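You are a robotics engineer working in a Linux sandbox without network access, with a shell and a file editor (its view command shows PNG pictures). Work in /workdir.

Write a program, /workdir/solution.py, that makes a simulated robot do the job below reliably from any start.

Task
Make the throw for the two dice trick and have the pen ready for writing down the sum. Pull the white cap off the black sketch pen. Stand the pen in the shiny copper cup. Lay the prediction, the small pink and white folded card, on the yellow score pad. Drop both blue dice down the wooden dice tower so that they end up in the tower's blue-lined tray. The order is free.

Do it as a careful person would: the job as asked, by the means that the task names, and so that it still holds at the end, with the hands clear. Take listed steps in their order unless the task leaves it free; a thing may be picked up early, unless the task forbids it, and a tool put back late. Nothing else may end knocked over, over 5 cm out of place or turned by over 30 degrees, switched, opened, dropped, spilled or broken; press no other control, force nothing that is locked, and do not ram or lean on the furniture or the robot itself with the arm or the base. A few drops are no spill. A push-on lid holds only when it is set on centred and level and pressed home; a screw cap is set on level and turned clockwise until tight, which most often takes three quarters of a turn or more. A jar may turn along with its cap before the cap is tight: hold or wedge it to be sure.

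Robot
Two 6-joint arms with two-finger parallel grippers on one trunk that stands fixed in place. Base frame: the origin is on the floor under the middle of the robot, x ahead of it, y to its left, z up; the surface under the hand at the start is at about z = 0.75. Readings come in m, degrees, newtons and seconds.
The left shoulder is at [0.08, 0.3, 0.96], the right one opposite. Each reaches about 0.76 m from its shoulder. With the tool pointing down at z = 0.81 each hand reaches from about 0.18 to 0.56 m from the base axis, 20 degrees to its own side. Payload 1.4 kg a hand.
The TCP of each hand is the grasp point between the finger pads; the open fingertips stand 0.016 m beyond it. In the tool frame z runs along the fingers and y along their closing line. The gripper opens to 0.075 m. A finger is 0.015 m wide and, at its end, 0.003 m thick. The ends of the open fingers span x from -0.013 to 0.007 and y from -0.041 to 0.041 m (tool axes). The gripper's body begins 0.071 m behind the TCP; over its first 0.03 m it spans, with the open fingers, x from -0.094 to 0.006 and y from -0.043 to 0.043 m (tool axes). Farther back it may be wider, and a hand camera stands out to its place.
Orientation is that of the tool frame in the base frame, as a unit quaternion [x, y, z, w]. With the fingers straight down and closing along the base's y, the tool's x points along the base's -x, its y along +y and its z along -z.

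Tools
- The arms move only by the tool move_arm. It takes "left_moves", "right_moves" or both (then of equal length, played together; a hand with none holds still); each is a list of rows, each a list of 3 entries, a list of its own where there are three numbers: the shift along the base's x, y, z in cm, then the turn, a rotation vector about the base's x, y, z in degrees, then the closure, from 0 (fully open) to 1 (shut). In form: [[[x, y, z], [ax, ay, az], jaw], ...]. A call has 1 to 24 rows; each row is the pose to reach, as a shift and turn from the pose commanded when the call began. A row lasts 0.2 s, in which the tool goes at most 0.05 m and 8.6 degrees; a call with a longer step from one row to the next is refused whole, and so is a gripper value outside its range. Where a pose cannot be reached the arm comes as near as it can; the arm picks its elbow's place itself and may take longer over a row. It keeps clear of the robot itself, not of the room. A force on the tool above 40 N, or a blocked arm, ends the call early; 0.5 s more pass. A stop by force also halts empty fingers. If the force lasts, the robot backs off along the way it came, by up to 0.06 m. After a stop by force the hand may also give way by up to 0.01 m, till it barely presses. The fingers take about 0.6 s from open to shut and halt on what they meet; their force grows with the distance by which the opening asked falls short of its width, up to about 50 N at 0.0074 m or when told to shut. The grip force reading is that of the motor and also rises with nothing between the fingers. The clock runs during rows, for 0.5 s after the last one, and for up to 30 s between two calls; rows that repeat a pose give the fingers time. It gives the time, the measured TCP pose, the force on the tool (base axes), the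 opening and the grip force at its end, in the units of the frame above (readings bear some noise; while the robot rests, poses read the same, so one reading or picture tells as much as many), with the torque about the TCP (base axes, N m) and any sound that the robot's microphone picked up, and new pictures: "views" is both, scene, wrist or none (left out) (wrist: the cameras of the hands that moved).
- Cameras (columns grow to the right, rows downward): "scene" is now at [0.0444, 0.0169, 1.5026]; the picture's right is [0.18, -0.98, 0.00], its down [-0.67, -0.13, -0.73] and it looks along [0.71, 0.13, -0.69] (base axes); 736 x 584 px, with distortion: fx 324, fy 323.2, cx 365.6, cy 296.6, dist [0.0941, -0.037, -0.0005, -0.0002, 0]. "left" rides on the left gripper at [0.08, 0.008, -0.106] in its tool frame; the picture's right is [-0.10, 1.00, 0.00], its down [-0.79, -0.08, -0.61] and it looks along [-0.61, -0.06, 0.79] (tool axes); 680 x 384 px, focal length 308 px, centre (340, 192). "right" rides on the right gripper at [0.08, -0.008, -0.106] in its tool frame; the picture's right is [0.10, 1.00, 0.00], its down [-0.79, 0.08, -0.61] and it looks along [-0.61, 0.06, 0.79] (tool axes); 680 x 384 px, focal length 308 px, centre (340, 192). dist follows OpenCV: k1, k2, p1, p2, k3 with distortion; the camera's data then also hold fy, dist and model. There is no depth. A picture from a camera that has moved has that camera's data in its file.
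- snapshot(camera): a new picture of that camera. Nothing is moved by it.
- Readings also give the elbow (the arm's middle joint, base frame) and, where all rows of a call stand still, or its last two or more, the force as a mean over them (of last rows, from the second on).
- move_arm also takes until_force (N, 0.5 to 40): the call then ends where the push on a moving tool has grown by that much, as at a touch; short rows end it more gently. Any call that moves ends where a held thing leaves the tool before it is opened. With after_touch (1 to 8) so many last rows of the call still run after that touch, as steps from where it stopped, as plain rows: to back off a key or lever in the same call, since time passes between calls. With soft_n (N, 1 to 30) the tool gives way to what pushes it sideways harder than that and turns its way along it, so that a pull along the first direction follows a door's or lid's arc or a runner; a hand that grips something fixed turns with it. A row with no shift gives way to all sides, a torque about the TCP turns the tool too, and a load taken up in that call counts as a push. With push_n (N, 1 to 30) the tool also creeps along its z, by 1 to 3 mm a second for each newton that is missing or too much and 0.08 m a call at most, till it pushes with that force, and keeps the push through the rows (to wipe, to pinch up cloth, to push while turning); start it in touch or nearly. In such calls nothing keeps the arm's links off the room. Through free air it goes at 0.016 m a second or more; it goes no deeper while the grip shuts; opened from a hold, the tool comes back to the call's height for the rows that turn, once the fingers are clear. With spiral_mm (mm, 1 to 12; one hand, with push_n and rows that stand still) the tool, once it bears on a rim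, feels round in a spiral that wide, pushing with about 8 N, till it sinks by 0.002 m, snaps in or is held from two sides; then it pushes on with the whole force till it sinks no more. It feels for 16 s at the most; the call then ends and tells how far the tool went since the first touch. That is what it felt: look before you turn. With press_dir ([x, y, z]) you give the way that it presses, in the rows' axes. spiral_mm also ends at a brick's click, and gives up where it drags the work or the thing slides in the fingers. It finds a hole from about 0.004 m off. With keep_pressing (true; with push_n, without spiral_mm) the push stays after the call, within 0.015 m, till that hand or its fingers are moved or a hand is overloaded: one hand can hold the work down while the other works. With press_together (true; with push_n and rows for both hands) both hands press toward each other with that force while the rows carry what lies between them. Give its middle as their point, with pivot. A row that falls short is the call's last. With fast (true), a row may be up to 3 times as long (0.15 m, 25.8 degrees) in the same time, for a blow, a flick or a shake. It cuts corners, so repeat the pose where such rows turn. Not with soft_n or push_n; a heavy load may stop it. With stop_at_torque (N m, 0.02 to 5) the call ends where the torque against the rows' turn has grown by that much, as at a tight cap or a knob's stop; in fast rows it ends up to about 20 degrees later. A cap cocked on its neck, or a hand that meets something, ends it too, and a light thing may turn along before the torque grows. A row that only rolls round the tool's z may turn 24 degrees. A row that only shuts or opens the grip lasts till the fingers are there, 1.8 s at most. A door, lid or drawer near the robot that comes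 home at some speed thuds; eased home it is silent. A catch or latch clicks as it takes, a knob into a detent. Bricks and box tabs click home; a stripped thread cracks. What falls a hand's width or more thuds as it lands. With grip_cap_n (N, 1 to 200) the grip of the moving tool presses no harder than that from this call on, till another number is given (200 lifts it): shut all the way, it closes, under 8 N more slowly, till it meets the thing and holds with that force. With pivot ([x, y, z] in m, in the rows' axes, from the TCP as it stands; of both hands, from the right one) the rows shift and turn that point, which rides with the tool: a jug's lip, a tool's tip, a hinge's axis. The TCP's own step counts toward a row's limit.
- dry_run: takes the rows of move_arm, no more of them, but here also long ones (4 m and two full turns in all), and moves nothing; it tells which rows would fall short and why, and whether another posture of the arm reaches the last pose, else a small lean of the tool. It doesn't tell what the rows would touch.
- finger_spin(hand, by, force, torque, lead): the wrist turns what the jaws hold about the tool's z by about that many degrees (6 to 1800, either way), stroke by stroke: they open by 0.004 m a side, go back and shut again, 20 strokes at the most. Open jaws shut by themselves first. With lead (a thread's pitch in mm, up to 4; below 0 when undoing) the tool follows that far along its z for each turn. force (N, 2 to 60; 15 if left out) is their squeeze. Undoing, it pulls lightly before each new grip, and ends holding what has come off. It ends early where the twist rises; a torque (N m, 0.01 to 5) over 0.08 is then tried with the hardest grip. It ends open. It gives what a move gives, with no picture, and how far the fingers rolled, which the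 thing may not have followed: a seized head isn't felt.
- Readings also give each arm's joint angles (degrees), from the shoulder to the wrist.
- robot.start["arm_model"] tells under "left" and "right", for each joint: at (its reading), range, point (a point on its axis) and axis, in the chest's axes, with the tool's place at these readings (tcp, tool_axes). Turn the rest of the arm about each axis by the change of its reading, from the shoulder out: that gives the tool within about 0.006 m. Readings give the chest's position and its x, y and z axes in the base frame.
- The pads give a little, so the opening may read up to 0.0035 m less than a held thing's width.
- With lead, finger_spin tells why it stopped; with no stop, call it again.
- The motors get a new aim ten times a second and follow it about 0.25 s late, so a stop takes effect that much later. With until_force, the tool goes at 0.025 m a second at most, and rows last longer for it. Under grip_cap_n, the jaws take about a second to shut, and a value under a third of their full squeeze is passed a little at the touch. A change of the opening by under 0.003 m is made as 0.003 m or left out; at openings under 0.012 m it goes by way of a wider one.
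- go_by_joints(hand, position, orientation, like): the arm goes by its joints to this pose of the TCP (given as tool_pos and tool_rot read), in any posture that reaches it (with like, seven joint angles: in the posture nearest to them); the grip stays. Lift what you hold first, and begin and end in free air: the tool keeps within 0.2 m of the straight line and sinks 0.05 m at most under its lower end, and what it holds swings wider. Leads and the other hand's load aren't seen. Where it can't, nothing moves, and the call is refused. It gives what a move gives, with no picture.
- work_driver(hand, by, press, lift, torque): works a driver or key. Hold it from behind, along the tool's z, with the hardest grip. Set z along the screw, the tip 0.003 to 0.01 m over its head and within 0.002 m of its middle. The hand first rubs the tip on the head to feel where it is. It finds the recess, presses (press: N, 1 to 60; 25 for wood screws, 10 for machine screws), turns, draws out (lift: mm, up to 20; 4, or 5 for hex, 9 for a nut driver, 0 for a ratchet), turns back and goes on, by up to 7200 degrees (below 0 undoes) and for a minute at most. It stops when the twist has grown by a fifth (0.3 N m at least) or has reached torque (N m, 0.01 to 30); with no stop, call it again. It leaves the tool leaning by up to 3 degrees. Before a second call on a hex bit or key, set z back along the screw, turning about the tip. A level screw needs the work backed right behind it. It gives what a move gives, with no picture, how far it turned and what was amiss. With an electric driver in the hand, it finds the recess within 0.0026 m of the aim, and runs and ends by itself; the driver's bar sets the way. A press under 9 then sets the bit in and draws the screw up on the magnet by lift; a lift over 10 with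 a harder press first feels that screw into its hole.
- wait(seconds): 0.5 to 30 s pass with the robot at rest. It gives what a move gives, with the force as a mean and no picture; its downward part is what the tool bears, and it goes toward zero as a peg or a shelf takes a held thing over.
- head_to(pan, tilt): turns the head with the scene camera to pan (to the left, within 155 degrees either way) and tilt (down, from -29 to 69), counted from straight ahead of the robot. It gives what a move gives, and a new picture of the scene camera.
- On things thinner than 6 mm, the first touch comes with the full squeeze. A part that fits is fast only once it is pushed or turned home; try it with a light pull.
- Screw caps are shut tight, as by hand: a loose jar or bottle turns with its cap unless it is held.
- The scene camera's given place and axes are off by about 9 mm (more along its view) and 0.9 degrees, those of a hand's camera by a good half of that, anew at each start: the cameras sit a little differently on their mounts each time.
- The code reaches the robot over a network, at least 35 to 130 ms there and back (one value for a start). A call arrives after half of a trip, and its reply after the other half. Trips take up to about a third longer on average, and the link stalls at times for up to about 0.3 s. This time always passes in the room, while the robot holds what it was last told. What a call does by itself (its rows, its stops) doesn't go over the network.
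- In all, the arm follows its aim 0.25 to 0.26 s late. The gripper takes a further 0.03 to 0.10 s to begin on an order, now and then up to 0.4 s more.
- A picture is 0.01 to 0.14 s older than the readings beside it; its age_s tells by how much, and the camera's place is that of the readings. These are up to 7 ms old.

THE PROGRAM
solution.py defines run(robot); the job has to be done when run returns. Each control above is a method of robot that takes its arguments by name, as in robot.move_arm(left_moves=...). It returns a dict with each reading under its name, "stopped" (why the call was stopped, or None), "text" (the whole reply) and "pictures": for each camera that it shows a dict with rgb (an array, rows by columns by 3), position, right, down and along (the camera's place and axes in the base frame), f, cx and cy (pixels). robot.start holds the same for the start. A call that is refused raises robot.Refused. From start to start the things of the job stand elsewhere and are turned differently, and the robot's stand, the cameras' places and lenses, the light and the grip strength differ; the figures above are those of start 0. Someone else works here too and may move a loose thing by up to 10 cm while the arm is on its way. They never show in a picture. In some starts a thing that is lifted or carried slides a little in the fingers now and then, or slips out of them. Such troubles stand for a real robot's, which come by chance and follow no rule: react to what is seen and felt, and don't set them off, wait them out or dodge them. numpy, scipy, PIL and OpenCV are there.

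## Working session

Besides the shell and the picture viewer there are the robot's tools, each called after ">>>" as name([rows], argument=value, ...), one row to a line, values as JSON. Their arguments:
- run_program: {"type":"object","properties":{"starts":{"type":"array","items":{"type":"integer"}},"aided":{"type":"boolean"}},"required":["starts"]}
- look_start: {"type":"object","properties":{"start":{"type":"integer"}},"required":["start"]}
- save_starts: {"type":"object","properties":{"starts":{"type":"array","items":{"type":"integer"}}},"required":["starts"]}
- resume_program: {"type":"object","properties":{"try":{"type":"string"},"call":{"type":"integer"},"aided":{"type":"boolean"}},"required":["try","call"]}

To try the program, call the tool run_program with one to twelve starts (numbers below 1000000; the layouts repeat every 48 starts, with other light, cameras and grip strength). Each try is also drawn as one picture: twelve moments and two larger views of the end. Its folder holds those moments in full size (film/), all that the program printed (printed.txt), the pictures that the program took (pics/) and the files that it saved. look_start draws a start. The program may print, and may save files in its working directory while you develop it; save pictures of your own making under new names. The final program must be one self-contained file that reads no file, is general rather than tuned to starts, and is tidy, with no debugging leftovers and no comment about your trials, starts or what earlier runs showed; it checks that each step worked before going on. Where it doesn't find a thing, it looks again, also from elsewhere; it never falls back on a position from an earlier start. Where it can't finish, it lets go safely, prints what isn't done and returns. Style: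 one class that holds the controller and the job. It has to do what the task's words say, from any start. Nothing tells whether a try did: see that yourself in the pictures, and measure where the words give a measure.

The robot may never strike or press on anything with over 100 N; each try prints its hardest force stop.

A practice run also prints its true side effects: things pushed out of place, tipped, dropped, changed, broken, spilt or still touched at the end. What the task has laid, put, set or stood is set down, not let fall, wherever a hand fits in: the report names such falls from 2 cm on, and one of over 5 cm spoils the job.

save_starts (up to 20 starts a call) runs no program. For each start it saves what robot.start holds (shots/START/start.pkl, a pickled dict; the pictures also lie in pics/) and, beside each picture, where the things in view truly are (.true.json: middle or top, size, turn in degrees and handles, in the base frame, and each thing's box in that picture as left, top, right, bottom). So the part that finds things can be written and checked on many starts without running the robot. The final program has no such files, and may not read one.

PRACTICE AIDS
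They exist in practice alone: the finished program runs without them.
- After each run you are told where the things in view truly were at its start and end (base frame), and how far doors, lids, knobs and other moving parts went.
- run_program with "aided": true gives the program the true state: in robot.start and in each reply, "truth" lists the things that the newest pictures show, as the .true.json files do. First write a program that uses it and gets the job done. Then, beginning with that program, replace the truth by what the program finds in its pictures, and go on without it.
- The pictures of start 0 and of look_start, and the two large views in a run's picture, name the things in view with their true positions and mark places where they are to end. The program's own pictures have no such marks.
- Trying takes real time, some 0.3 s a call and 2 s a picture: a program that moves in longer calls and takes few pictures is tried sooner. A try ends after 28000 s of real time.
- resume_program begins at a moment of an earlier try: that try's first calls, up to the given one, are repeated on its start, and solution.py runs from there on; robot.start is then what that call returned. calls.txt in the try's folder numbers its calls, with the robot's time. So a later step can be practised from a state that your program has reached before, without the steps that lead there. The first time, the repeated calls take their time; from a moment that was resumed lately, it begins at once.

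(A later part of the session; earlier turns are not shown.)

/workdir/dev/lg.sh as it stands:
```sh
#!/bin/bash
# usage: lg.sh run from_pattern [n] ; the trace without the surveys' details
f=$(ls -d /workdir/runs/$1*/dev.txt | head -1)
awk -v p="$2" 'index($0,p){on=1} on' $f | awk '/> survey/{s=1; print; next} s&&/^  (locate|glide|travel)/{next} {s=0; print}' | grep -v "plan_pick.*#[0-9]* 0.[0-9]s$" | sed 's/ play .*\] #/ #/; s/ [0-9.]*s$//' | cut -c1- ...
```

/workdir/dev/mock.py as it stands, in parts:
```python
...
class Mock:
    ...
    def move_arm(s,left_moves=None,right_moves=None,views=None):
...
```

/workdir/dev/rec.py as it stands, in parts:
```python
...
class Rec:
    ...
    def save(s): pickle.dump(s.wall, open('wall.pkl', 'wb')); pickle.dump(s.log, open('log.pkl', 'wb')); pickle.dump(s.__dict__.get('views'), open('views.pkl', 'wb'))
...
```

>>> run_program(starts=[770,820,871,923,972,1022,1071,1121])

```text
start 770: the program ran to its end; ended at 276 s after 108 calls; force stops 0; side effects: none; picture: runs/028_start770/film.png
truly, at the start (base frame, m): black sketch pen middle [0.395, 0.044, 0.755], turned -85.0 degrees; folded card middle [0.425, 0.267, 0.75], turned -114.0 degrees; score pad middle [0.587, 0.186, 0.754], turned 137.0 degrees; blue die middle [0.475, -0.095, 0.759], turned 178.0 degrees; dice tower middle [0.617, -0.331, 0.865], turned 26.0 degrees; blue die middle [0.597, -0.015, 0.759], turned 23.0 degrees; folded card leaf middle [0.419, 0.27, 0.764], turned to 0.3 degrees (shut -50.0, open 120.0); conjuring cup middle [0.347, 0.203, 0.79], turned 158.0 degrees; pen cap middle [0.39, 0.101, 0.755], turned -85.0 degrees; dice drawer middle [0.479, 0.5, 0.643], slid to 0.0 (shut 0.0, open 0.3); white die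 middle [0.585, 0.595, 0.758], turned -40.0 degrees; dice tray middle [0.395, 0.685, 0.769], turned -88.0 degrees; white die middle [0.615, 0.65, 0.758], turned -110.0 degrees
truly, at the end (base frame, m): black sketch pen middle [0.395, 0.044, 0.755], turned -85.0 degrees; folded card middle [0.425, 0.267, 0.75], turned -114.0 degrees; score pad middle [0.587, 0.186, 0.754], turned 137.0 degrees; blue die middle [0.615, -0.371, 0.765], turned -116.0 degrees; dice tower middle [0.617, -0.331, 0.865], turned 26.0 degrees; blue die middle [0.687, -0.418, 0.765], turned -125.0 degrees; dice tray middle [0.395, 0.685, 0.769], turned -88.0 degrees; folded card leaf middle [0.419, 0.27, 0.764], turned to 0.3 degrees (shut -50.0, open 120.0); conjuring cup middle [0.347, 0.203, 0.79], turned 158.0 degrees; white die middle [0.55, 0.65, 0.758], turned -78.0 degrees; dice drawer middle [0.479, 0.5, 0.643], slid to 0.0 (shut 0.0, open 0.3)
truly, parts that move: folded card leaf turns from -50 (shut) to 120 (open) degrees: 0.3 at the start, 0.3 to 0.3 on the way, 0.3 at the end; dice drawer slides from 0 (shut) to 300 (open) mm: 0 at the start, 0 to 0 on the way, 0 at the end; card box tongue turns from 0 (shut) to 95 (open) degrees: -7 at the start, -7 to -7 on the way, -7 at the end; card box flap turns from 0 (shut) to 90 (open) degrees: 37 at the start, 37 to 37 on the way, 37 at the end; paper drawer slides from 0 (shut) to 300 (open) mm: 0 at the start, 0 to 0 on the way, 0 at the end; card box right tab turns from 90 (shut) to 95 (open) degrees: 80 at the start, 80 to 80 on the way, 80 at the end; number nine tile turns from 0 (shut) to 118 (open) degrees: -0 at the start, -0 to -0 on the way, -0 at the end; number eight tile turns from 0 (shut) to 118 (open) degrees: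 -0 at the start, -0 to -0 on the way, -0 at the end
slip die travel [ 0.568 -0.241  1.041]
Setback: the right arm was stopped: injected slip
Setback: the first die is nowhere to be seen
Setback: the first die is nowhere to be seen
NOT done: both dice down the tower, into its tray

start 820: the program ran to its end; ended at 243 s after 76 calls; force stops 0; side effects: folded card was dropped, not set down; folded card was let fall 5 cm into its place; picture: runs/028_start820/film.png
truly, at the start (base frame, m): black sketch pen middle [0.345, 0.144, 0.755], turned -85.0 degrees; copper cup top [0.365, 0.37, 0.754], turned -45.0 degrees; folded card middle [0.444, 0.37, 0.75], turned 93.0 degrees; score pad middle [0.63, 0.17, 0.754], turned -108.0 degrees; blue die middle [0.494, -0.049, 0.759], turned -162.0 degrees; dice tower middle [0.566, -0.239, 0.865], turned -38.0 degrees; blue die middle [0.514, 0.031, 0.759], turned 93.0 degrees; conjuring cup middle [0.365, 0.37, 0.79], turned -45.0 degrees; folded card leaf middle [0.451, 0.371, 0.764], turned to 0.3 degrees (shut -50.0, open 120.0); pen cap middle [0.34, 0.201, 0.755], turned -85.0 degrees; paper drawer middle [0.429, -0.5, 0.643], slid to 0.0 (shut 0.0, open 0.3); card box tongue middle [0.794, -0.186, 0.769], turned to -7.0 degrees (shut 0.0, open 95.0); card box flap middle [0.793, -0.185, 0.758], turned to 37.0 degrees (shut 0.0, open 90.0)
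truly, at the end (base frame, m): black sketch pen middle [0.345, 0.144, 0.755], turned -85.0 degrees; folded card middle [0.579, 0.242, 0.758], turned 101.0 degrees; score pad middle [0.63, 0.17, 0.754], turned -108.0 degrees; blue die middle [0.494, -0.049, 0.759], turned -162.0 degrees; dice tower middle [0.566, -0.239, 0.865], turned -38.0 degrees; blue die middle [0.514, 0.031, 0.759], turned 93.0 degrees; conjuring cup middle [0.364, 0.37, 0.79], turned -45.0 degrees; dice tray middle [0.345, 0.785, 0.769], turned -88.0 degrees; dice drawer middle [0.429, 0.6, 0.643], slid to 0.0 (shut 0.0, open 0.3); coin middle [0.46, -0.75, 0.751], turned -90.0 degrees; paper drawer middle [0.429, -0.5, 0.643], slid to 0.0 (shut 0.0, open 0.3); coin middle [0.485, -0.722, 0.751], turned -10.0 degrees; white die middle [0.5, 0.75, 0.758], turned -78.0 degrees; coin middle [0.472, -0.782, 0.751], turned -50.0 degrees; pen cap middle [0.34, 0.201, 0.755], turned -85.0 degrees; white die middle [0.535, 0.695, 0.758], turned -40.0 degrees
truly, parts that move: folded card leaf turns from -50 (shut) to 120 (open) degrees: 0.3 at the start, -0.7 to 2.2 on the way, -0.7 at the end; paper drawer slides from 0 (shut) to 300 (open) mm: 0 at the start, 0 to 0 on the way, 0 at the end; card box tongue turns from 0 (shut) to 95 (open) degrees: -7 at the start, -7 to -7 on the way, -7 at the end; card box flap turns from 0 (shut) to 90 (open) degrees: 37 at the start, 37 to 37 on the way, 37 at the end; dice drawer slides from 0 (shut) to 300 (open) mm: 0 at the start, 0 to 0 on the way, 0 at the end; dice cage turns from 0 (shut) to 180 (open) degrees: 0 at the start, 0 to 0 on the way, 0 at the end; card box right tab turns from 90 (shut) to 95 (open) degrees: 80 at the start, 80 to 80 on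 the way, 80 at the end
slip card travel [0.577 0.245 0.804]
Setback: the left arm was stopped: injected slip
Setback: the card is not where it was seen
Setback: no hand can take the card
Setback: no hand can take the card
Setback: no hand can take the card
Setback: no hand can take the card
Setback: no hand can take the card
Setback: no hand can take the card
NOT done: the card on the pad

start 871: the program ran to its end; ended at 435 s after 173 calls; force stops 0; side effects: none; picture: runs/028_start871/film.png
truly, at the start (base frame, m): black sketch pen middle [0.395, 0.144, 0.755], turned -85.0 degrees; folded card middle [0.513, 0.369, 0.75], turned 49.0 degrees; score pad middle [0.617, 0.191, 0.754], turned -147.0 degrees; blue die middle [0.381, 0.002, 0.759], turned 88.0 degrees; dice tower middle [0.61, -0.076, 0.865], turned -69.0 degrees; blue die middle [0.649, 0.075, 0.759], turned 141.0 degrees; conjuring cup middle [0.326, 0.344, 0.79], turned 88.0 degrees; pen cap middle [0.39, 0.201, 0.755], turned -85.0 degrees; folded card leaf middle [0.518, 0.364, 0.764], turned to 0.3 degrees (shut -50.0, open 120.0); paper drawer middle [0.479, -0.5, 0.643], slid to 0.0 (shut 0.0, open 0.3)
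truly, at the end (base frame, m): black sketch pen middle [0.335, 0.326, 0.812], turned -56.0 degrees; folded card middle [0.513, 0.369, 0.75], turned 49.0 degrees; score pad middle [0.617, 0.191, 0.754], turned -147.0 degrees; blue die middle [0.381, 0.002, 0.759], turned 88.0 degrees; dice tower middle [0.61, -0.076, 0.865], turned -69.0 degrees; blue die middle [0.649, 0.075, 0.759], turned 141.0 degrees; conjuring cup middle [0.326, 0.344, 0.79], turned 88.0 degrees; dice tray middle [0.395, 0.785, 0.769], turned -88.0 degrees; dice drawer middle [0.479, 0.6, 0.643], slid to 0.0 (shut 0.0, open 0.3); folded card leaf middle [0.518, 0.364, 0.764], turned to 0.3 degrees (shut -50.0, open 120.0)
truly, parts that move: folded card leaf turns from -50 (shut) to 120 (open) degrees: 0.3 at the start, 0.3 to 0.3 on the way, 0.3 at the end; paper drawer slides from 0 (shut) to 300 (open) mm: 0 at the start, 0 to 0 on the way, 0 at the end; card box tongue turns from 0 (shut) to 95 (open) degrees: -7 at the start, -7 to -7 on the way, -7 at the end; card box flap turns from 0 (shut) to 90 (open) degrees: 37 at the start, 37 to 37 on the way, 37 at the end; card box right tab turns from 90 (shut) to 95 (open) degrees: 80 at the start, 80 to 80 on the way, 80 at the end; dice drawer slides from 0 (shut) to 300 (open) mm: 0 at the start, 0 to 0 on the way, 0 at the end
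slip pen travel [0.399 0.078 0.831]
Setback: the right arm was stopped: injected slip
Setback: the right arm was stopped: stopped in row 7 (right hand): the held thing left the tool; the commanded pose is now the measured one
Setback: the right arm was stopped: stopped in row 7 (right hand): the held thing left the tool; the commanded pose is now the measured one
Setback: the right arm was stopped: stopped in row 7 (right hand): the held thing left the tool; the commanded pose is now the measured one
Done: the cap off the pen and the pen in the cup

start 923: the program ran to its end; ended at 186 s after 75 calls; force stops 0; side effects: none; picture: runs/028_start923/film.png
truly, at the start (base frame, m): black sketch pen middle [0.345, 0.044, 0.755], turned -85.0 degrees; copper cup top [0.41, 0.1, 0.754], turned 176.0 degrees; folded card middle [0.423, 0.283, 0.75], turned -63.0 degrees; score pad middle [0.651, 0.063, 0.754], turned -142.0 degrees; blue die middle [0.364, -0.079, 0.759], turned 113.0 degrees; dice tower middle [0.543, -0.385, 0.865], turned 133.0 degrees; blue die middle [0.585, -0.125, 0.759], turned -180.0 degrees; folded card leaf middle [0.416, 0.28, 0.764], turned to 0.3 degrees (shut -50.0, open 120.0); conjuring cup middle [0.41, 0.1, 0.79], turned 176.0 degrees; pen cap middle [0.34, 0.101, 0.755], turned -85.0 degrees; dice drawer middle [0.429, 0.5, 0.643], slid to 0.0 (shut 0.0, open 0.3); white die middle [0.535, 0.595, 0.758], turned -40.0 degrees; white die middle [0.5, 0.65, 0.758], turned -78.0 degrees; dice tray middle [0.345, 0.685, 0.769], turned -88.0 degrees; white die middle [0.565, 0.65, 0.758], turned -110.0 degrees; card box tongue middle [0.794, -0.286, 0.769], turned to -7.0 degrees (shut 0.0, open 95.0)
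truly, at the end (base frame, m): black sketch pen middle [0.41, 0.103, 0.818], turned -139.0 degrees; folded card middle [0.423, 0.283, 0.75], turned -63.0 degrees; score pad middle [0.651, 0.063, 0.754], turned -142.0 degrees; blue die middle [0.364, -0.079, 0.759], turned 113.0 degrees; dice tower middle [0.543, -0.385, 0.865], turned 133.0 degrees; blue die middle [0.585, -0.125, 0.759], turned -180.0 degrees; dice tray middle [0.345, 0.685, 0.769], turned -88.0 degrees; white die middle [0.5, 0.65, 0.758], turned -78.0 degrees; paper drawer middle [0.429, -0.6, 0.643], slid to 0.0 (shut 0.0, open 0.3); dice drawer middle [0.429, 0.5, 0.643], slid to 0.0 (shut 0.0, open 0.3); folded card leaf middle [0.416, 0.28, 0.764], turned to 0.3 degrees (shut -50.0, open 120.0); white die middle [0.535, 0.595, 0.758], turned -40.0 degrees
truly, parts that move: folded card leaf turns from -50 (shut) to 120 (open) degrees: 0.3 at the start, 0.3 to 0.3 on the way, 0.3 at the end; dice drawer slides from 0 (shut) to 300 (open) mm: 0 at the start, 0 to 0 on the way, 0 at the end; card box tongue turns from 0 (shut) to 95 (open) degrees: -7 at the start, -7 to -7 on the way, -7 at the end; card box flap turns from 0 (shut) to 90 (open) degrees: 37 at the start, 37 to 37 on the way, 37 at the end; paper drawer slides from 0 (shut) to 300 (open) mm: 0 at the start, 0 to 0 on the way, 0 at the end
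Done: the cap off the pen and the pen in the cup

start 972: the program ran to its end; ended at 419 s after 142 calls; force stops 0; side effects: none; picture: runs/028_start972/film.png
truly, at the start (base frame, m): black sketch pen middle [0.345, 0.094, 0.755], turned -85.0 degrees; folded card middle [0.378, 0.356, 0.75], turned 126.0 degrees; score pad middle [0.549, 0.103, 0.754], turned -80.0 degrees; blue die middle [0.458, -0.128, 0.759], turned -160.0 degrees; dice tower middle [0.467, -0.302, 0.865], turned -60.0 degrees; blue die middle [0.642, -0.134, 0.759], turned -80.0 degrees; folded card leaf middle [0.384, 0.361, 0.764], turned to 0.3 degrees (shut -50.0, open 120.0); conjuring cup middle [0.309, 0.246, 0.79], turned 50.0 degrees; pen cap middle [0.34, 0.151, 0.755], turned -85.0 degrees; dice drawer middle [0.429, 0.55, 0.643], slid to 0.0 (shut 0.0, open 0.3); paper drawer middle [0.429, -0.55, 0.643], slid to 0.0 (shut 0.0, open 0.3); white die middle [0.535, 0.645, 0.758], turned -40.0 degrees
truly, at the end (base frame, m): black sketch pen middle [0.358, 0.229, 0.754], turned -62.0 degrees; copper cup top [0.309, 0.246, 0.754], turned 50.0 degrees; folded card middle [0.378, 0.356, 0.75], turned 126.0 degrees; score pad middle [0.549, 0.103, 0.754], turned -80.0 degrees; blue die middle [0.458, -0.128, 0.759], turned -160.0 degrees; dice tower middle [0.467, -0.302, 0.865], turned -60.0 degrees; blue die middle [0.642, -0.134, 0.759], turned -80.0 degrees; dice tray middle [0.345, 0.735, 0.769], turned -88.0 degrees; folded card leaf middle [0.384, 0.361, 0.764], turned to 0.3 degrees (shut -50.0, open 120.0); conjuring cup middle [0.309, 0.246, 0.79], turned 50.0 degrees; dice drawer middle [0.429, 0.55, 0.643], slid to 0.0 (shut 0.0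, open 0.3); paper drawer middle [0.429, -0.55, 0.643], slid to 0.0 (shut 0.0, open 0.3); white die middle [0.5, 0.7, 0.758], turned -78.0 degrees; white die middle [0.535, 0.645, 0.758], turned -40.0 degrees
truly, parts that move: folded card leaf turns from -50 (shut) to 120 (open) degrees: 0.3 at the start, 0.3 to 0.3 on the way, 0.3 at the end; dice drawer slides from 0 (shut) to 300 (open) mm: 0 at the start, 0 to 0 on the way, 0 at the end; paper drawer slides from 0 (shut) to 300 (open) mm: 0 at the start, 0 to 0 on the way, 0 at the end; card box tongue turns from 0 (shut) to 95 (open) degrees: -7 at the start, -7 to -7 on the way, -7 at the end; card box flap turns from 0 (shut) to 90 (open) degrees: 37 at the start, 37 to 37 on the way, 37 at the end; number nine tile turns from 0 (shut) to 118 (open) degrees: -0 at the start, -0 to -0 on the way, -0 at the end
slip barrel travel [0.339 0.132 0.836]
Setback: the left arm was stopped: injected slip
Setback: no hand can take the pen
Setback: no hand can take the pen
Setback: no hand can take the pen
Setback: the barrel is not where it was seen
Setback: no hand can take the pen
Setback: no hand can take the pen
Setback: no hand can take the pen
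NOT done: the cap off the pen and the pen in the cup

start 1022: the program ran to its end; ended at 200 s after 89 calls; force stops 0; side effects: none; picture: runs/028_start1022/film.png
truly, at the start (base frame, m): black sketch pen middle [0.395, 0.144, 0.755], turned -85.0 degrees; copper cup top [0.397, 0.401, 0.754], turned 20.0 degrees; folded card middle [0.483, 0.341, 0.75], turned 178.0 degrees; score pad middle [0.602, 0.087, 0.754], turned -97.0 degrees; blue die middle [0.47, 0.052, 0.759], turned -29.0 degrees; dice tower middle [0.635, -0.225, 0.865], turned -177.0 degrees; blue die middle [0.549, -0.046, 0.759], turned -157.0 degrees; conjuring cup middle [0.397, 0.401, 0.79], turned 20.0 degrees; folded card leaf middle [0.484, 0.349, 0.764], turned to 0.3 degrees (shut -50.0, open 120.0); pen cap middle [0.39, 0.201, 0.755], turned -85.0 degrees; paper drawer middle [0.479, -0.5, 0.643], slid to 0.0 (shut 0.0, open 0.3)
truly, at the end (base frame, m): black sketch pen middle [0.395, 0.144, 0.755], turned -85.0 degrees; copper cup top [0.397, 0.401, 0.754], turned 20.0 degrees; folded card middle [0.588, 0.079, 0.758], turned 145.0 degrees; score pad middle [0.602, 0.087, 0.754], turned -97.0 degrees; blue die middle [0.47, 0.052, 0.759], turned -29.0 degrees; dice tower middle [0.635, -0.225, 0.865], turned -177.0 degrees; blue die middle [0.549, -0.046, 0.759], turned -157.0 degrees; conjuring cup middle [0.397, 0.401, 0.79], turned 20.0 degrees; dice tray middle [0.395, 0.785, 0.769], turned -88.0 degrees
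truly, parts that move: folded card leaf turns from -50 (shut) to 120 (open) degrees: 0.3 at the start, -27.7 to 4.6 on the way, 1 at the end; paper drawer slides from 0 (shut) to 300 (open) mm: 0 at the start, 0 to 0 on the way, 0 at the end; card box tongue turns from 0 (shut) to 95 (open) degrees: -7 at the start, -7 to -7 on the way, -7 at the end; card box flap turns from 0 (shut) to 90 (open) degrees: 37 at the start, 37 to 37 on the way, 37 at the end; dice drawer slides from 0 (shut) to 300 (open) mm: 0 at the start, 0 to 0 on the way, 0 at the end
slip card lift [0.481 0.343 0.766]
Setback: the left arm was stopped: injected slip
Setback: the left hand can't get to the pad
Done: the card on the pad

start 1071: the program ran to its end; ended at 246 s after 97 calls; force stops 0; side effects: none; picture: runs/028_start1071/film.png
truly, at the start (base frame, m): black sketch pen middle [0.345, 0.144, 0.755], turned -85.0 degrees; folded card middle [0.471, 0.293, 0.75], turned 10.0 degrees; score pad middle [0.56, 0.19, 0.754], turned 168.0 degrees; blue die middle [0.408, 0.068, 0.759], turned 110.0 degrees; dice tower middle [0.629, -0.072, 0.865], turned -9.0 degrees; blue die middle [0.515, 0.074, 0.759], turned -120.0 degrees; conjuring cup middle [0.306, 0.332, 0.79], turned 46.0 degrees; folded card leaf middle [0.472, 0.286, 0.764], turned to 0.3 degrees (shut -50.0, open 120.0); pen cap middle [0.34, 0.201, 0.755], turned -85.0 degrees; paper drawer middle [0.429, -0.5, 0.643], slid to 0.0 (shut 0.0, open 0.3); dice drawer middle [0.429, 0.6, 0.643], slid to 0.0 (shut 0.0, open 0.3); card box tongue middle [0.794, -0.186, 0.769], turned to -7.0 degrees (shut 0.0, open 95.0)
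truly, at the end (base frame, m): black sketch pen middle [0.305, 0.332, 0.818], turned -145.0 degrees; folded card middle [0.471, 0.293, 0.75], turned 10.0 degrees; score pad middle [0.56, 0.19, 0.754], turned 168.0 degrees; blue die middle [0.408, 0.068, 0.759], turned 110.0 degrees; dice tower middle [0.629, -0.072, 0.865], turned -9.0 degrees; blue die middle [0.515, 0.074, 0.759], turned -120.0 degrees; conjuring cup middle [0.306, 0.332, 0.79], turned 46.0 degrees; dice tray middle [0.345, 0.785, 0.769], turned -88.0 degrees; coin middle [0.46, -0.75, 0.751], turned -90.0 degrees; dice drawer middle [0.429, 0.6, 0.643], slid to 0.0 (shut 0.0, open 0.3); paper drawer middle [0.429, -0.5, 0.643], slid to 0.0 (shut 0.0, open 0.3); coin middle [0.485, -0.722, 0.751], turned -10.0 degrees; coin middle [0.472, -0.782, 0.751], turned -50.0 degrees; white die middle [0.5, 0.75, 0.758], turned -78.0 degrees; white die middle [0.535, 0.695, 0.758], turned -40.0 degrees
truly, parts that move: folded card leaf turns from -50 (shut) to 120 (open) degrees: 0.3 at the start, 0.3 to 0.3 on the way, 0.3 at the end; paper drawer slides from 0 (shut) to 300 (open) mm: 0 at the start, 0 to 0 on the way, 0 at the end; dice drawer slides from 0 (shut) to 300 (open) mm: 0 at the start, 0 to 0 on the way, 0 at the end; card box tongue turns from 0 (shut) to 95 (open) degrees: -7 at the start, -7 to -7 on the way, -7 at the end; card box flap turns from 0 (shut) to 90 (open) degrees: 37 at the start, 37 to 37 on the way, 37 at the end; card box right tab turns from 90 (shut) to 95 (open) degrees: 80 at the start, 80 to 80 on the way, 80 at the end
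slip pen lift [0.338 0.081 0.759]
Setback: the right arm was stopped: injected slip
Done: the cap off the pen and the pen in the cup

start 1121: the program ran to its end; ended at 155 s after 67 calls; force stops 0; side effects: none; picture: runs/028_start1121/film.png
truly, at the start (base frame, m): black sketch pen middle [0.395, 0.094, 0.755], turned -85.0 degrees; folded card middle [0.458, 0.107, 0.75], turned -164.0 degrees; score pad middle [0.627, 0.242, 0.754], turned -31.0 degrees; blue die middle [0.436, -0.142, 0.759], turned -173.0 degrees; dice tower middle [0.543, -0.335, 0.865], turned -30.0 degrees; blue die middle [0.657, -0.074, 0.759], turned 131.0 degrees; conjuring cup middle [0.325, 0.256, 0.79], turned 53.0 degrees; pen cap middle [0.39, 0.151, 0.755], turned -85.0 degrees; folded card leaf middle [0.456, 0.114, 0.764], turned to 0.3 degrees (shut -50.0, open 120.0); paper drawer middle [0.479, -0.55, 0.643], slid to 0.0 (shut 0.0, open 0.3); dice drawer middle [0.479, 0.55, 0.643], slid to 0.0 (shut 0.0, open 0.3); white die middle [0.585, 0.645, 0.758], turned -40.0 degrees
truly, at the end (base frame, m): black sketch pen middle [0.395, 0.094, 0.755], turned -85.0 degrees; folded card middle [0.615, 0.224, 0.758], turned 147.0 degrees; score pad middle [0.627, 0.242, 0.754], turned -31.0 degrees; blue die middle [0.436, -0.142, 0.759], turned -173.0 degrees; dice tower middle [0.543, -0.335, 0.865], turned -30.0 degrees; blue die middle [0.657, -0.074, 0.759], turned 131.0 degrees; dice tray middle [0.395, 0.735, 0.769], turned -88.0 degrees; conjuring cup middle [0.325, 0.256, 0.79], turned 53.0 degrees; dice drawer middle [0.479, 0.55, 0.643], slid to 0.0 (shut 0.0, open 0.3)
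truly, parts that move: folded card leaf turns from -50 (shut) to 120 (open) degrees: 0.3 at the start, -2.2 to 2.6 on the way, 1.1 at the end; paper drawer slides from 0 (shut) to 300 (open) mm: 0 at the start, 0 to 0 on the way, 0 at the end; dice drawer slides from 0 (shut) to 300 (open) mm: 0 at the start, 0 to 0 on the way, 0 at the end; card box tongue turns from 0 (shut) to 95 (open) degrees: -7 at the start, -7 to -7 on the way, -7 at the end; card box flap turns from 0 (shut) to 90 (open) degrees: 37 at the start, 37 to 37 on the way, 37 at the end
slip card travel [0.501 0.136 0.801]
Setback: the left arm was stopped: injected slip
Done: the card on the pad
```

```bash
cd /workdir; dev/lg.sh 028_start871 "TROUBLE" 150 | grep -v "hand_view\|locate\|need\|find_pen" | head -70; python3 - <<'E'
import pickle
L=pickle.load(open('/workdir/runs/028_start871/log.pkl','rb'))
for i,(n,k,r) in enumerate(L):
    if r.get('stopped'): print(i,r['text'][:700])
E
```

```text
TROUBLE the right arm was stopped: injected slip #34
 > clear_up  #35
  grip right 0.04 -> 0.04  #36
 > survey  #37
 > stand_pen  #40
   > inspect pen #40
    travel left [352, 156, 898]h-26t0 ->  err [0.4, -0.3, -1.1] F [-4.0, 2.5, -1.2] #40
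  > pick_up pen [[0.25,[19, 0, 14]h0t35],[0,[18, 0, 14]h0t40],[0.4,[17, 0, 13]h0t48]] right [18, 0, 14]h0t40 #43
   grip right 0.036 -> 0.036  #43
   travel right [394, 91, 814]h-266t40 ->  err [1.1, -0.8, 0.2] F [-3.2, -3.3, 1.1] #46
   glide right [394, 94, 804]h-265t40 ->  err [-0.2, -1.4, -0.5] F [-4.3, -2.7, 0.9] #49
   glide right [394, 94, 779]h-265t40 ->  err [-0.3, -1.1, 1.3] F [1.3, 0.4, 1.0] #50
   > close_on right pen [394, 94, 764]h-265t40 #53
    glide right [394, 94, 764]h-265t40 0.25 ->  err [-1.4, -0.9, 2.5] F [-4.2, -3.9, 2.7] #53
    grip right 0 -> 0.0067  #54
TROUBLE the right arm was stopped: stopped in row 7 (right hand): the held thing left the tool; the commanded pose is now the measured one #
 > clear_up  #56
  grip right 0.04 -> 0.04  #57
  glide right [394, 92, 849]h-265t40 ->  err [-0.9, -0.6, -3.8] F [-0.2, -0.7, -2.4] #58
 > survey  #59
 > stand_pen  #62
   > inspect pen #62
    travel left [345, 153, 898]h-27t0 ->  err [1.6, -0.1, -2.0] F [-3.2, 2.4, -1.3] #62
  > pick_up pen [[0.25,[19, 0, 14]h0t35],[0,[18, 0, 14]h0t40],[0.4,[17, 0, 13]h0t48]] right [18, 0, 14]h0t40 #65
   grip right 0.036 -> 0.036  #65
   travel right [389, 86, 814]h-264t40 ->  err [1.0, -0.5, 1.1] F [-4.8, -5.0, 1.0] #68
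   glide right [389, 88, 804]h-263t40 ->  err [0.7, -0.8, 0.9] F [-7.1, -5.9, 1.2] #71
   glide right [389, 88, 779]h-263t40 ->  err [-0.7, -0.7, 0.2] F [1.0, 0.1, 1.7] #72
   > close_on right pen [389, 88, 764]h-263t40 #75
    glide right [389, 88, 764]h-263t40 0.25 ->  err [-2.6, -1.4, 3.0] F [-2.3, -3.8, 4.3] #75
    grip right 0 -> 0.0067  #76
TROUBLE the right arm was stopped: stopped in row 7 (right hand): the held thing left the tool; the commanded pose is now the measured one #
 > clear_up  #78
  grip right 0.04 -> 0.04  #79
  glide right [389, 86, 849]h-263t40 ->  err [0.1, 0.1, -3.1] F [0.3, -0.2, -1.2] #80
 > survey  #81
 > stand_pen  #84
   > inspect pen #84
    travel left [334, 144, 898]h-29t0 ->  err [1.6, 2.5, -3.6] F [-2.4, 2.1, -0.3] #84
  > pick_up pen [[0.25,[19, 0, 14]h0t35],[0,[18, 0, 14]h0t40],[0.4,[17, 0, 13]h0t48]] right [18, 0, 14]h0t40 #87
   grip right 0.036 -> 0.036  #87
   travel right [379, 78, 814]h-262t40 ->  err [0.9, 0.5, 0.9] F [-4.9, -4.9, 1.8] #90
   glide right [379, 78, 804]h-262t40 ->  err [0.7, -1.5, -0.2] F [-1.1, -0.5, 0.9] #93
   glide right [379, 78, 779]h-262t40 ->  err [0.8, -0.5, -1.3] F [-2.7, -2.2, 0.5] #95
   > close_on right pen [379, 78, 764]h-262t40 #98
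    glide right [379, 78, 764]h-262t40 0.25 ->  err [0.3, -0.3, 3.3] F [-0.2, -0.9, 3.9] #98
    grip right 0 -> 0.0067  #99
TROUBLE the right arm was stopped: stopped in row 7 (right hand): the held thing left the tool; the commanded pose is now the measured one #
 > clear_up  #101
  grip right 0.04 -> 0.04  #102
  glide right [379, 77, 849]h-262t40 ->  err [-1.2, -0.0, -3.8] F [1.3, 0.9, -2.7] #103
 > survey  #104
 > stand_pen  #107
   > inspect pen #107
    travel left [332, 135, 898]h-30t0 ->  err [3.5, 4.2, -5.0] F [-2.8, 2.7, -0.8] #107
  > pick_up pen [[0.25,[19, 0, 14]h0t35],[0,[18, 0, 14]h0t40],[0.4,[17, 0, 13]h0t48]] right [18, 0, 14]h0t40 #110
   grip right 0.036 -> 0.036  #110
   travel right [377, 68, 814]h-261t40 ->  err [0.5, -0.4, 0.9] F [-2.0, -2.5, 2.2] #113
   glide right [377, 68, 804]h-261t40 ->  err [-1.4, -2.0, -1.8] F [-2.5, -1.2, 0.3] #116
   glide right [377, 68, 779]h-261t40 ->  err [-0.6, -0.4, 0.9] F [-0.7, -0.3, 1.9] #117
   > close_on right pen [377, 68, 764]h-261t40 #120
    glide right [377, 68, 764]h-261t40 0.25 ->  err [-1.2, -0.6, 3.2] F [0.1, -0.9, 4.6] #120
    grip right 0 -> 0.0067  #121
   glide right [377, 68, 814]h-261t40 ->  err [-1.8, -1.2, -3.8] F [0.0, -0.9, -2.0] #122
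  plan_meeting pen [18, 0, 14]h0t40 -> [1.833,[370, -62, 814]h90t40]  #122
  travel right [370, -62, 814]h90t40 ->  err [-1.1, -0.6, -1.6] F [4.4, 2.2, -2.0] #123
  > pull_cap [0.361, 0.169, 0.755] #125
   > take_from_right cap [130, 0, 8]h-180t52 #125
    grip left 0.03 -> 0.0302  #125
    travel left [365, 51, 847]h-89t52 ->  err [3.0, 5.2, -6.0] F [1.9, 1.4, 2.8] #127
55 time: 157.9
left_tool_pos: [0.1531, 0.5523, 0.9601]
left_tool_rot: [-0.567, 0.822, 0.031, 0.035]
left_force: [1.3, 2.4, 0.5]
left_ft_torque: [0.03, -0.01, -0.01]
left_width: 0.075
left_gripper_force: 0.1
left_joint angles: [-69.4, 4.2, 0.0, 104.1, 66.4, 90.6, -0.2]
left_elbow: [0.074, 0.3371, 1.2229]
right_tool_pos: [0.3881, 0.0879, 0.8072]
right_tool_rot: [0.673, -0.66, -0.261, -0.208]
right_force: [1.1, 0.5, -3.2]
right_ft_torque: [0.02, -0.05, -0.01]
right_width: 0.0
right_gripper_force: 41.0
right_joint angles: [43.0, 45.8, 0.0, 84.6, 24.1, 59.3, -41.1]
right_elbow: [0.2133, -0.1569, 1.1438]
right joints allow a turn about the tool's z of: [160.0, -70.0]
chest position: [-0.0001, -0.0, 0
77 time: 215.5
left_tool_pos: [0.1537, 0.5542, 0.9584]
left_tool_rot: [-0.565, 0.823, 0.032, 0.033]
left_force: [1.1, 2.7, -0.7]
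left_ft_torque: [0.01, -0.01, 0.03]
left_width: 0.075
left_gripper_force: 0.1
left_joint angles: [-69.2, 4.7, 0.0, 103.9, 66.2, 90.8, -0.3]
left_elbow: [0.0751, 0.3388, 1.223]
right_tool_pos: [0.3831, 0.0816, 0.8068]
right_tool_rot: [0.681, -0.651, -0.266, -0.203]
right_force: [-1.1, -0.5, -2.8]
right_ft_torque: [0.05, -0.11, -0.05]
right_width: 0.0
right_gripper_force: 41.3
right_joint angles: [42.7, 44.9, 0.0, 86.3, 24.6, 58.4, -42.9]
right_elbow: [0.2118, -0.1599, 1.1471]
right joints allow a turn about the tool's z of: [160.0, -70.0]
chest position: [-0.0001, -0.0
100 time: 274.5
left_tool_pos: [0.1568, 0.5548, 0.9567]
left_tool_rot: [-0.57, 0.82, 0.03, 0.035]
left_force: [1.7, 2.1, 0.1]
left_ft_torque: [0.04, -0.01, -0.02]
left_width: 0.075
left_gripper_force: 0.0
left_joint angles: [-68.9, 5.1, 0.0, 103.9, 65.8, 90.6, 0.7]
left_elbow: [0.0761, 0.3399, 1.223]
right_tool_pos: [0.3732, 0.0723, 0.8078]
right_tool_rot: [0.691, -0.641, -0.269, -0.2]
right_force: [-0.9, 0.4, -3.2]
right_ft_torque: [0.07, -0.02, 0.06]
right_width: 0.0
right_gripper_force: 41.5
right_joint angles: [42.5, 42.6, 0.0, 90.1, 23.9, 57.6, -44.9]
right_elbow: [0.2061, -0.166, 1.1541]
right joints allow a turn about the tool's z of: [170.0, -70.0]
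chest position: [-0.0001, -0.0, 0.9599]
```

View /workdir/runs/028_start871/film.png

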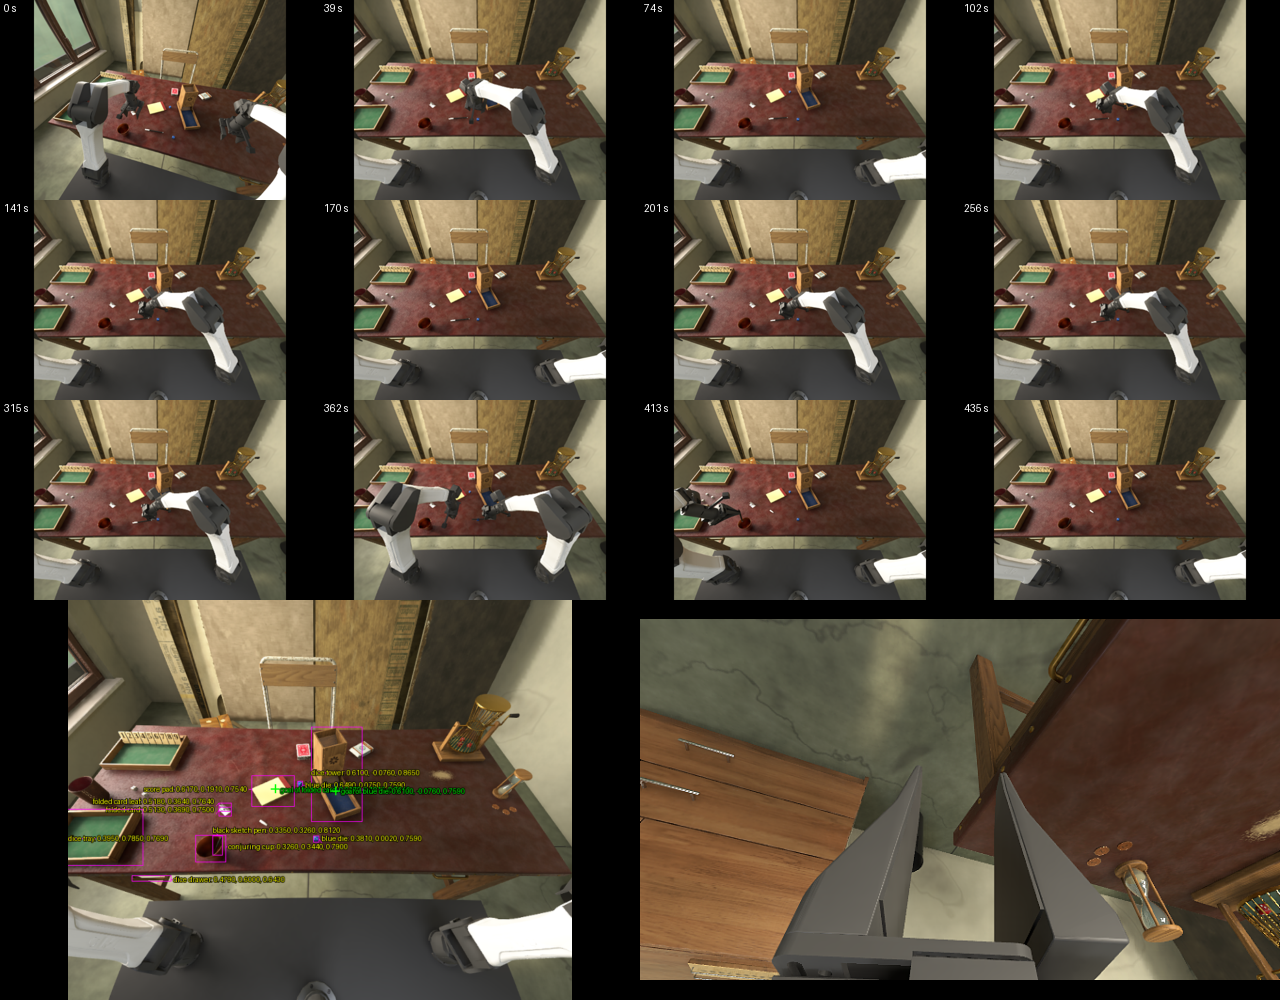

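```bash
cd /workdir; python3 dev/v.py 028_start871 51 73 96 118 124 2>&1 | tail -2; dev/lg.sh 028_start871 "> stand_pen" 22 | grep -v "need\|find_pen"; grep -n "locate pen" runs/028_start871/dev.txt | cut -c1-110; sed -n 55,58p runs/028_start871/calls.txt | cut -c1-400
```

```text
 > stand_pen  #16
   > inspect pen #16
    travel left [358, 165, 898]h-24t0 ->  err [0.1, 1.2, -1.3] F [-3.4, 2.6, -0.2] #16
    hand_view left True -> view17 #17
    locate pen [view17,view18]  -> True [401, 83, 750]h94 q=0.65 #18
  > pick_up pen [[0.25,[19, 0, 14]h0t35],[0,[18, 0, 14]h0t40],[0.4,[17, 0, 13]h0t48]] right [18, 0, 14]h0t40 #19
   grip right 0.036 -> 0.036  #19
   travel right [400, 101, 814]h-266t40 ->  err [0.3, -1.5, -0.0] F [-3.0, -3.4, 1.3] #22
   hand_view right True -> view23 #23
   locate card [view23,view24] -> False [514, 374, 750]h48 q=0.22 #24
   locate pen [view23,view24] [0] -> True [402, 83, 750]h95 q=0.46 #24
   glide right [401, 102, 804]h-265t40 ->  err [0.8, -0.7, 0.1] F [-4.1, -3.2, 0.9] #25
   glide right [401, 102, 779]h-265t40 ->  err [0.2, -1.2, 0.1] F [0.9, 0.4, 0.9] #26
   hand_view right False -> view27 #27
   locate card [view27,view28] -> False [514, 374, 750]h48 q=0.25 #28
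   locate pen [view27,view28] [0] -> False [402, 83, 750]h95 q=0.35 #28
   > close_on right pen [401, 102, 764]h-265t40 #29
    glide right [401, 102, 764]h-265t40 0.25 ->  err [-1.1, -1.1, 2.9] F [-0.8, -1.8, 3.8] #29
    grip right 0 -> 0.0067  #30
   glide right [401, 102, 814]h-265t40 ->  err [-0.9, -2.1, -4.8] F [-0.2, -0.8, -2.5] #31
9:  locate pen [view4] -> True [398, 85, 750]h94 q=0.55 #4 1.8s
25:  locate pen [view15] -> True [402, 83, 750]h94 q=0.55 #15 1.5s
33:    locate pen [view17,view18]  -> True [401, 83, 750]h94 q=0.65 #18 2.5s
40:   locate pen [view23,view24] [0] -> True [402, 83, 750]h95 q=0.46 #24 1.6s
45:   locate pen [view27,view28] [0] -> False [402, 83, 750]h95 q=0.35 #28 2.0s
60:  locate pen [view39] -> True [396, 73, 750]h94 q=0.59 #39 1.5s
68:    locate pen [view41,view42]  -> True [395, 73, 750]h94 q=0.67 #42 2.6s
75:   locate pen [view47,view48] [0] -> True [396, 75, 750]h95 q=0.50 #48 2.6s
80:   locate pen [view51,view52] [0] -> False [396, 75, 750]h95 q=0.36 #52 1.6s
94:  locate pen [view61] -> True [391, 69, 750]h96 q=0.62 #61 1.6s
102:    locate pen [view63,view64]  -> True [391, 67, 750]h96 q=0.68 #64 2.6s
109:   locate pen [view69,view70] [0] -> True [391, 70, 750]h97 q=0.53 #70 1.6s
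114:   locate pen [view73,view74] [0] -> False [391, 70, 750]h97 q=0.38 #74 2.2s
128:  locate pen [view83] -> True [381, 60, 750]h98 q=0.64 #83 1.6s
136:    locate pen [view85,view86]  -> True [381, 60, 750]h98 q=0.71 #86 2.5s
143:   locate pen [view91,view92] [0] -> True [382, 60, 750]h98 q=0.59 #92 1.7s
148:   locate pen [view96,view97] [0] -> True [383, 62, 750]h99 q=0.48 #97 1.6s
162:  locate pen [view106] -> True [380, 50, 750]h99 q=0.63 #106 1.9s
170:    locate pen [view108,view109]  -> True [380, 50, 750]h99 q=0.71 #109 2.6s
177:   locate pen [view114,view115] [0] -> True [380, 50, 750]h99 q=0.61 #115 1.7s
182:   locate pen [view118,view119] [0] -> True [381, 48, 750]h99 q=0.50 #119 1.6s
55 157.9 s move_arm
56 159.6 s wait
57 161.2 s move_arm
58 163.0 s move_arm
```

View /workdir/view/a.png

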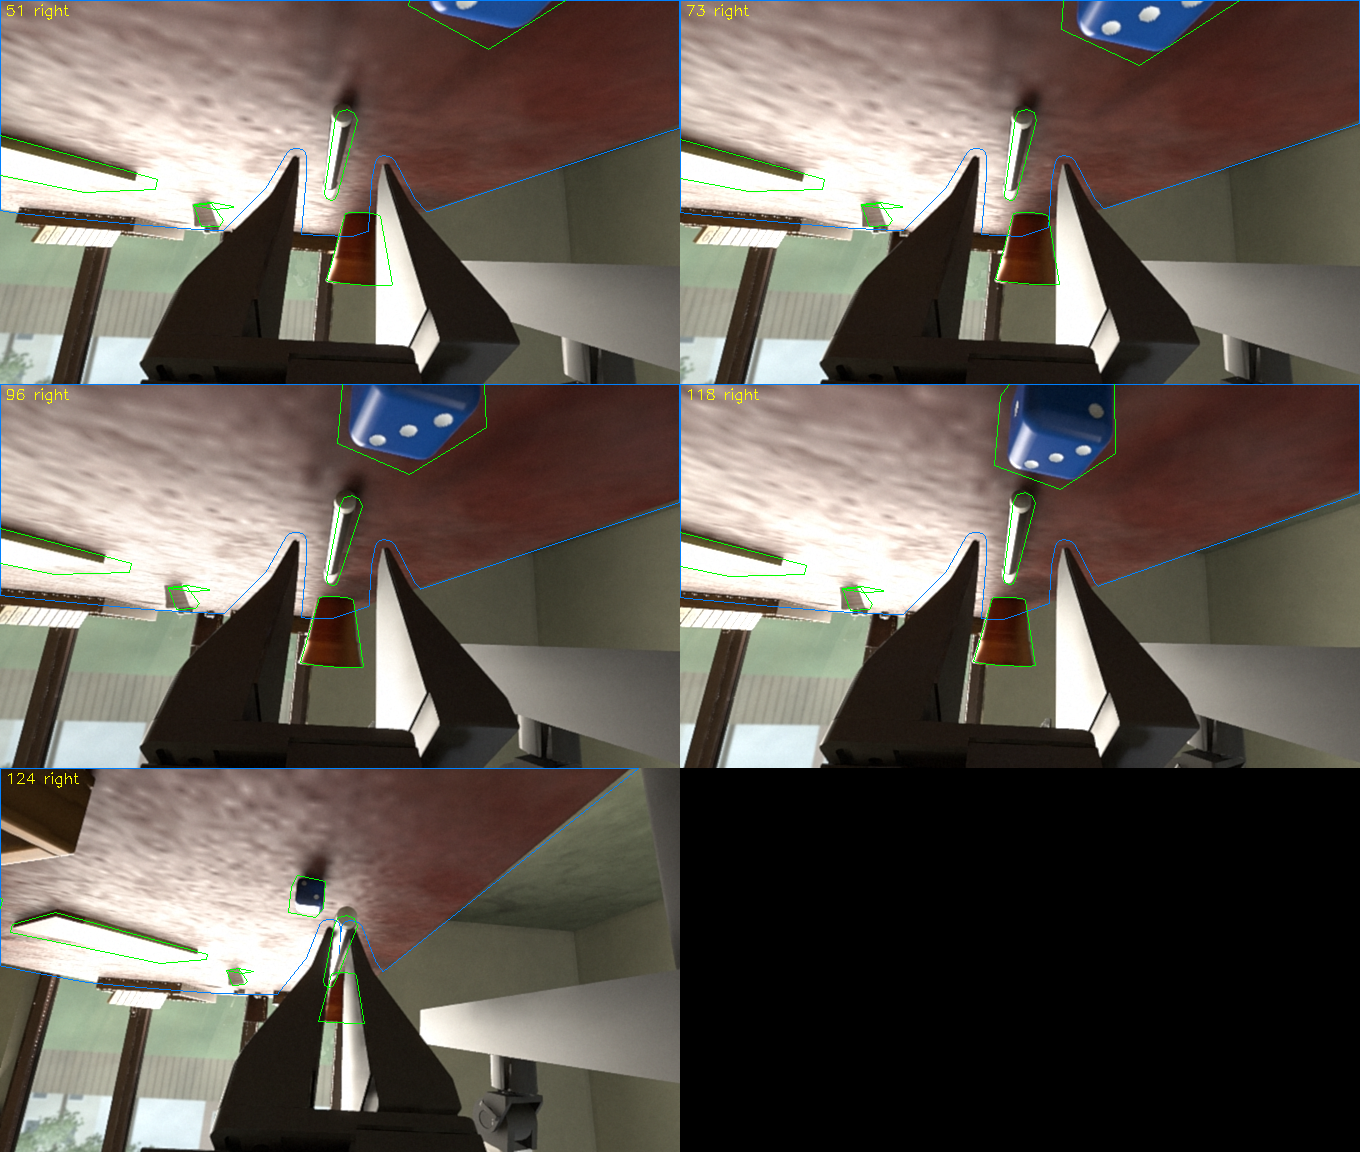

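```bash
cd /workdir; cat > solution.py <<'E'
import numpy as np
from PIL import Image
def run(robot):
    ims=[]
    for k in range(8):
        r=robot.move_arm(right_moves=[[[0,0,0.5 if k else 0],[0,0,0],1.0],[[0,0,1.0 if k else 0],[0,0,0],1.0]],views='both')
        print(k,r['right_tool_pos'],r['right_width'],r['right_gripper_force'],r['stopped'],[(t['name'],t.get('centre'),t.get('yaw'),t.get('tilt')) for t in r.get('truth',[]) if 'pen' in t['name']])
        ims.append(r['pictures']['right']['rgb'][60:260,240:440])
    Image.fromarray(np.vstack([np.hstack(ims[:4]),np.hstack(ims[4:])])).resize((1600,800),Image.BICUBIC).save('lift.png')
E
```

```text
(no output)
```

>>> resume_program(try="028_start871", call=54, aided=true)

```text
start 871: the program ran to its end; ended at 165 s after 8 calls; force stops 0; side effects: pen is still touched; picture: runs/029_start871/film.png
truly, at the start (base frame, m): black sketch pen middle [0.395, 0.144, 0.755], turned -85.0 degrees; folded card middle [0.513, 0.369, 0.75], turned 49.0 degrees; score pad middle [0.617, 0.191, 0.754], turned -147.0 degrees; blue die middle [0.381, 0.002, 0.759], turned 88.0 degrees; dice tower middle [0.61, -0.076, 0.865], turned -69.0 degrees; blue die middle [0.649, 0.075, 0.759], turned 141.0 degrees; conjuring cup middle [0.326, 0.344, 0.79], turned 88.0 degrees; pen cap middle [0.39, 0.201, 0.755], turned -85.0 degrees; folded card leaf middle [0.518, 0.364, 0.764], turned to 0.3 degrees (shut -50.0, open 120.0); paper drawer middle [0.479, -0.5, 0.643], slid to 0.0 (shut 0.0, open 0.3)
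truly, at the end (base frame, m): black sketch pen middle [0.385, 0.132, 0.795], turned 103.0 degrees; folded card middle [0.513, 0.369, 0.75], turned 49.0 degrees; score pad middle [0.617, 0.191, 0.754], turned -147.0 degrees; blue die middle [0.381, 0.002, 0.759], turned 88.0 degrees; dice tower middle [0.61, -0.076, 0.865], turned -69.0 degrees; pen cap middle [0.381, 0.188, 0.783], turned 103.0 degrees; conjuring cup middle [0.326, 0.344, 0.79], turned 88.0 degrees; folded card leaf middle [0.518, 0.364, 0.764], turned to 0.3 degrees (shut -50.0, open 120.0); dice tray middle [0.395, 0.785, 0.769], turned -88.0 degrees
truly, parts that move: folded card leaf turns from -50 (shut) to 120 (open) degrees: 0.3 at the start, 0.3 to 0.3 on the way, 0.3 at the end; paper drawer slides from 0 (shut) to 300 (open) mm: 0 at the start, 0 to 0 on the way, 0 at the end; card box tongue turns from 0 (shut) to 95 (open) degrees: -7 at the start, -7 to -7 on the way, -7 at the end; card box flap turns from 0 (shut) to 90 (open) degrees: 37 at the start, 37 to 37 on the way, 37 at the end
0 [0.3905, 0.0906, 0.7654] 0.0067 54.0 None [('black sketch pen', [0.389, 0.136, 0.755], -60.0, 90), ('pen cap', [0.385, 0.193, 0.755], -59.0, 90)]
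1 [0.3905, 0.0904, 0.7659] 0.0067 54.1 None [('black sketch pen', [0.389, 0.136, 0.755], -58.0, 90), ('pen cap', [0.385, 0.193, 0.755], -56.0, 90)]
2 [0.3865, 0.0867, 0.7679] 0.0067 54.1 None [('black sketch pen', [0.384, 0.132, 0.755], 20.0, 90), ('pen cap', [0.38, 0.189, 0.755], 18.0, 90)]
3 [0.3862, 0.0864, 0.7774] 0.0067 54.0 None [('black sketch pen', [0.384, 0.132, 0.765], 22.0, 91), ('pen cap', [0.38, 0.189, 0.764], 23.0, 91)]
4 [0.3866, 0.0867, 0.7881] 0.0067 54.3 None [('black sketch pen', [0.384, 0.132, 0.775], 22.0, 91), ('pen cap', [0.38, 0.19, 0.775], 23.0, 91)]
5 [0.3859, 0.0861, 0.798] 0.008 0.3 None [('black sketch pen', [0.384, 0.131, 0.779], 99.0, 100), ('pen cap', [0.38, 0.188, 0.769], 99.0, 100)]
6 [0.3867, 0.0868, 0.8078] 0.0066 53.5 None [('black sketch pen', [0.385, 0.132, 0.786], 104.0, 103), ('pen cap', [0.381, 0.187, 0.773], 104.0, 103)]
7 [0.3868, 0.0868, 0.8176] 0.0066 54.2 None [('black sketch pen', [0.385, 0.132, 0.795], 103.0, 103), ('pen cap', [0.381, 0.188, 0.783], 103.0, 103)]
```

```bash
cd /workdir; cat > /tmp/t.py <<'E'
import pickle,glob
for f in sorted(glob.glob('/workdir/runs/0*/log.pkl')):
    try: L=pickle.load(open(f,'rb'))
    except Exception as e: continue
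    out=[];grips=0;was={}
    for i,(n,k,r) in enumerate(L):
        if r.get('stopped') and 'left the tool' in r['stopped']: out.append(f'lost#{i}')
        for h in('left','right'):
            rows=k.get(h+'_moves')
            if rows and h+'_width' in r:
                hold=rows[-1][2]==1 and r[h+'_width']>.003
                grips+=hold and not was.get(h);was[h]=hold
            if was.get(h) and h+'_width' in r and r[h+'_width']>.003 and r[h+'_gripper_force']<15: out.append(f"dip#{i}{h[0]}:{r[h+'_gripper_force']}")
    print(f.split('/')[-2][:3]+':'+f.split('start')[-1][:-8],grips,*out,end=' | ')
E
python3 /tmp/t.py
```

```text
Traceback (most recent call last):
  File "/tmp/t.py", line 6, in <module>
    for i,(n,k,r) in enumerate(L):
          ^^^^^^^
ValueError: not enough values to unpack (expected 3, got 2)
```

```bash
cd /workdir; sed -i 's/^    out=\[\];grips=0/    if len(L[0])!=3: continue\n    out=[];grips=0/' /tmp/t.py; python3 /tmp/t.py
```

```text
009:1 0 | 018:0 8 | 018:13 8 | 018:18 7 | 018:52 6 | 019:11 6 | 019:12 1 | 019:16 7 | 019:2 6 | 019:3 7 | 019:53 6 | 019:57 6 | 019:7 7 | 020:16001 6 | 020:203635 7 | 020:24824 5 | 020:3710 6 | 020:432058 6 | 020:4849 6 | 020:720015 6 | 020:96150 6 | 021:105 6 | 021:13 4 | 021:154 7 | 021:203635 7 | 021:291 4 | 021:60 2 | 027:193 1 | 027:200 1 | 027:243 2 | 027:249 1 | 027:293 1 | 027:298 0 | 027:342 1 | 027:347 1 | 028:1022 3 | 028:1071 4 | 028:1121 2 | 028:770 2 | 028:820 1 | 028:871 7 lost#55 lost#77 lost#100 | 028:923 3 | 028:972 3 | 
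```

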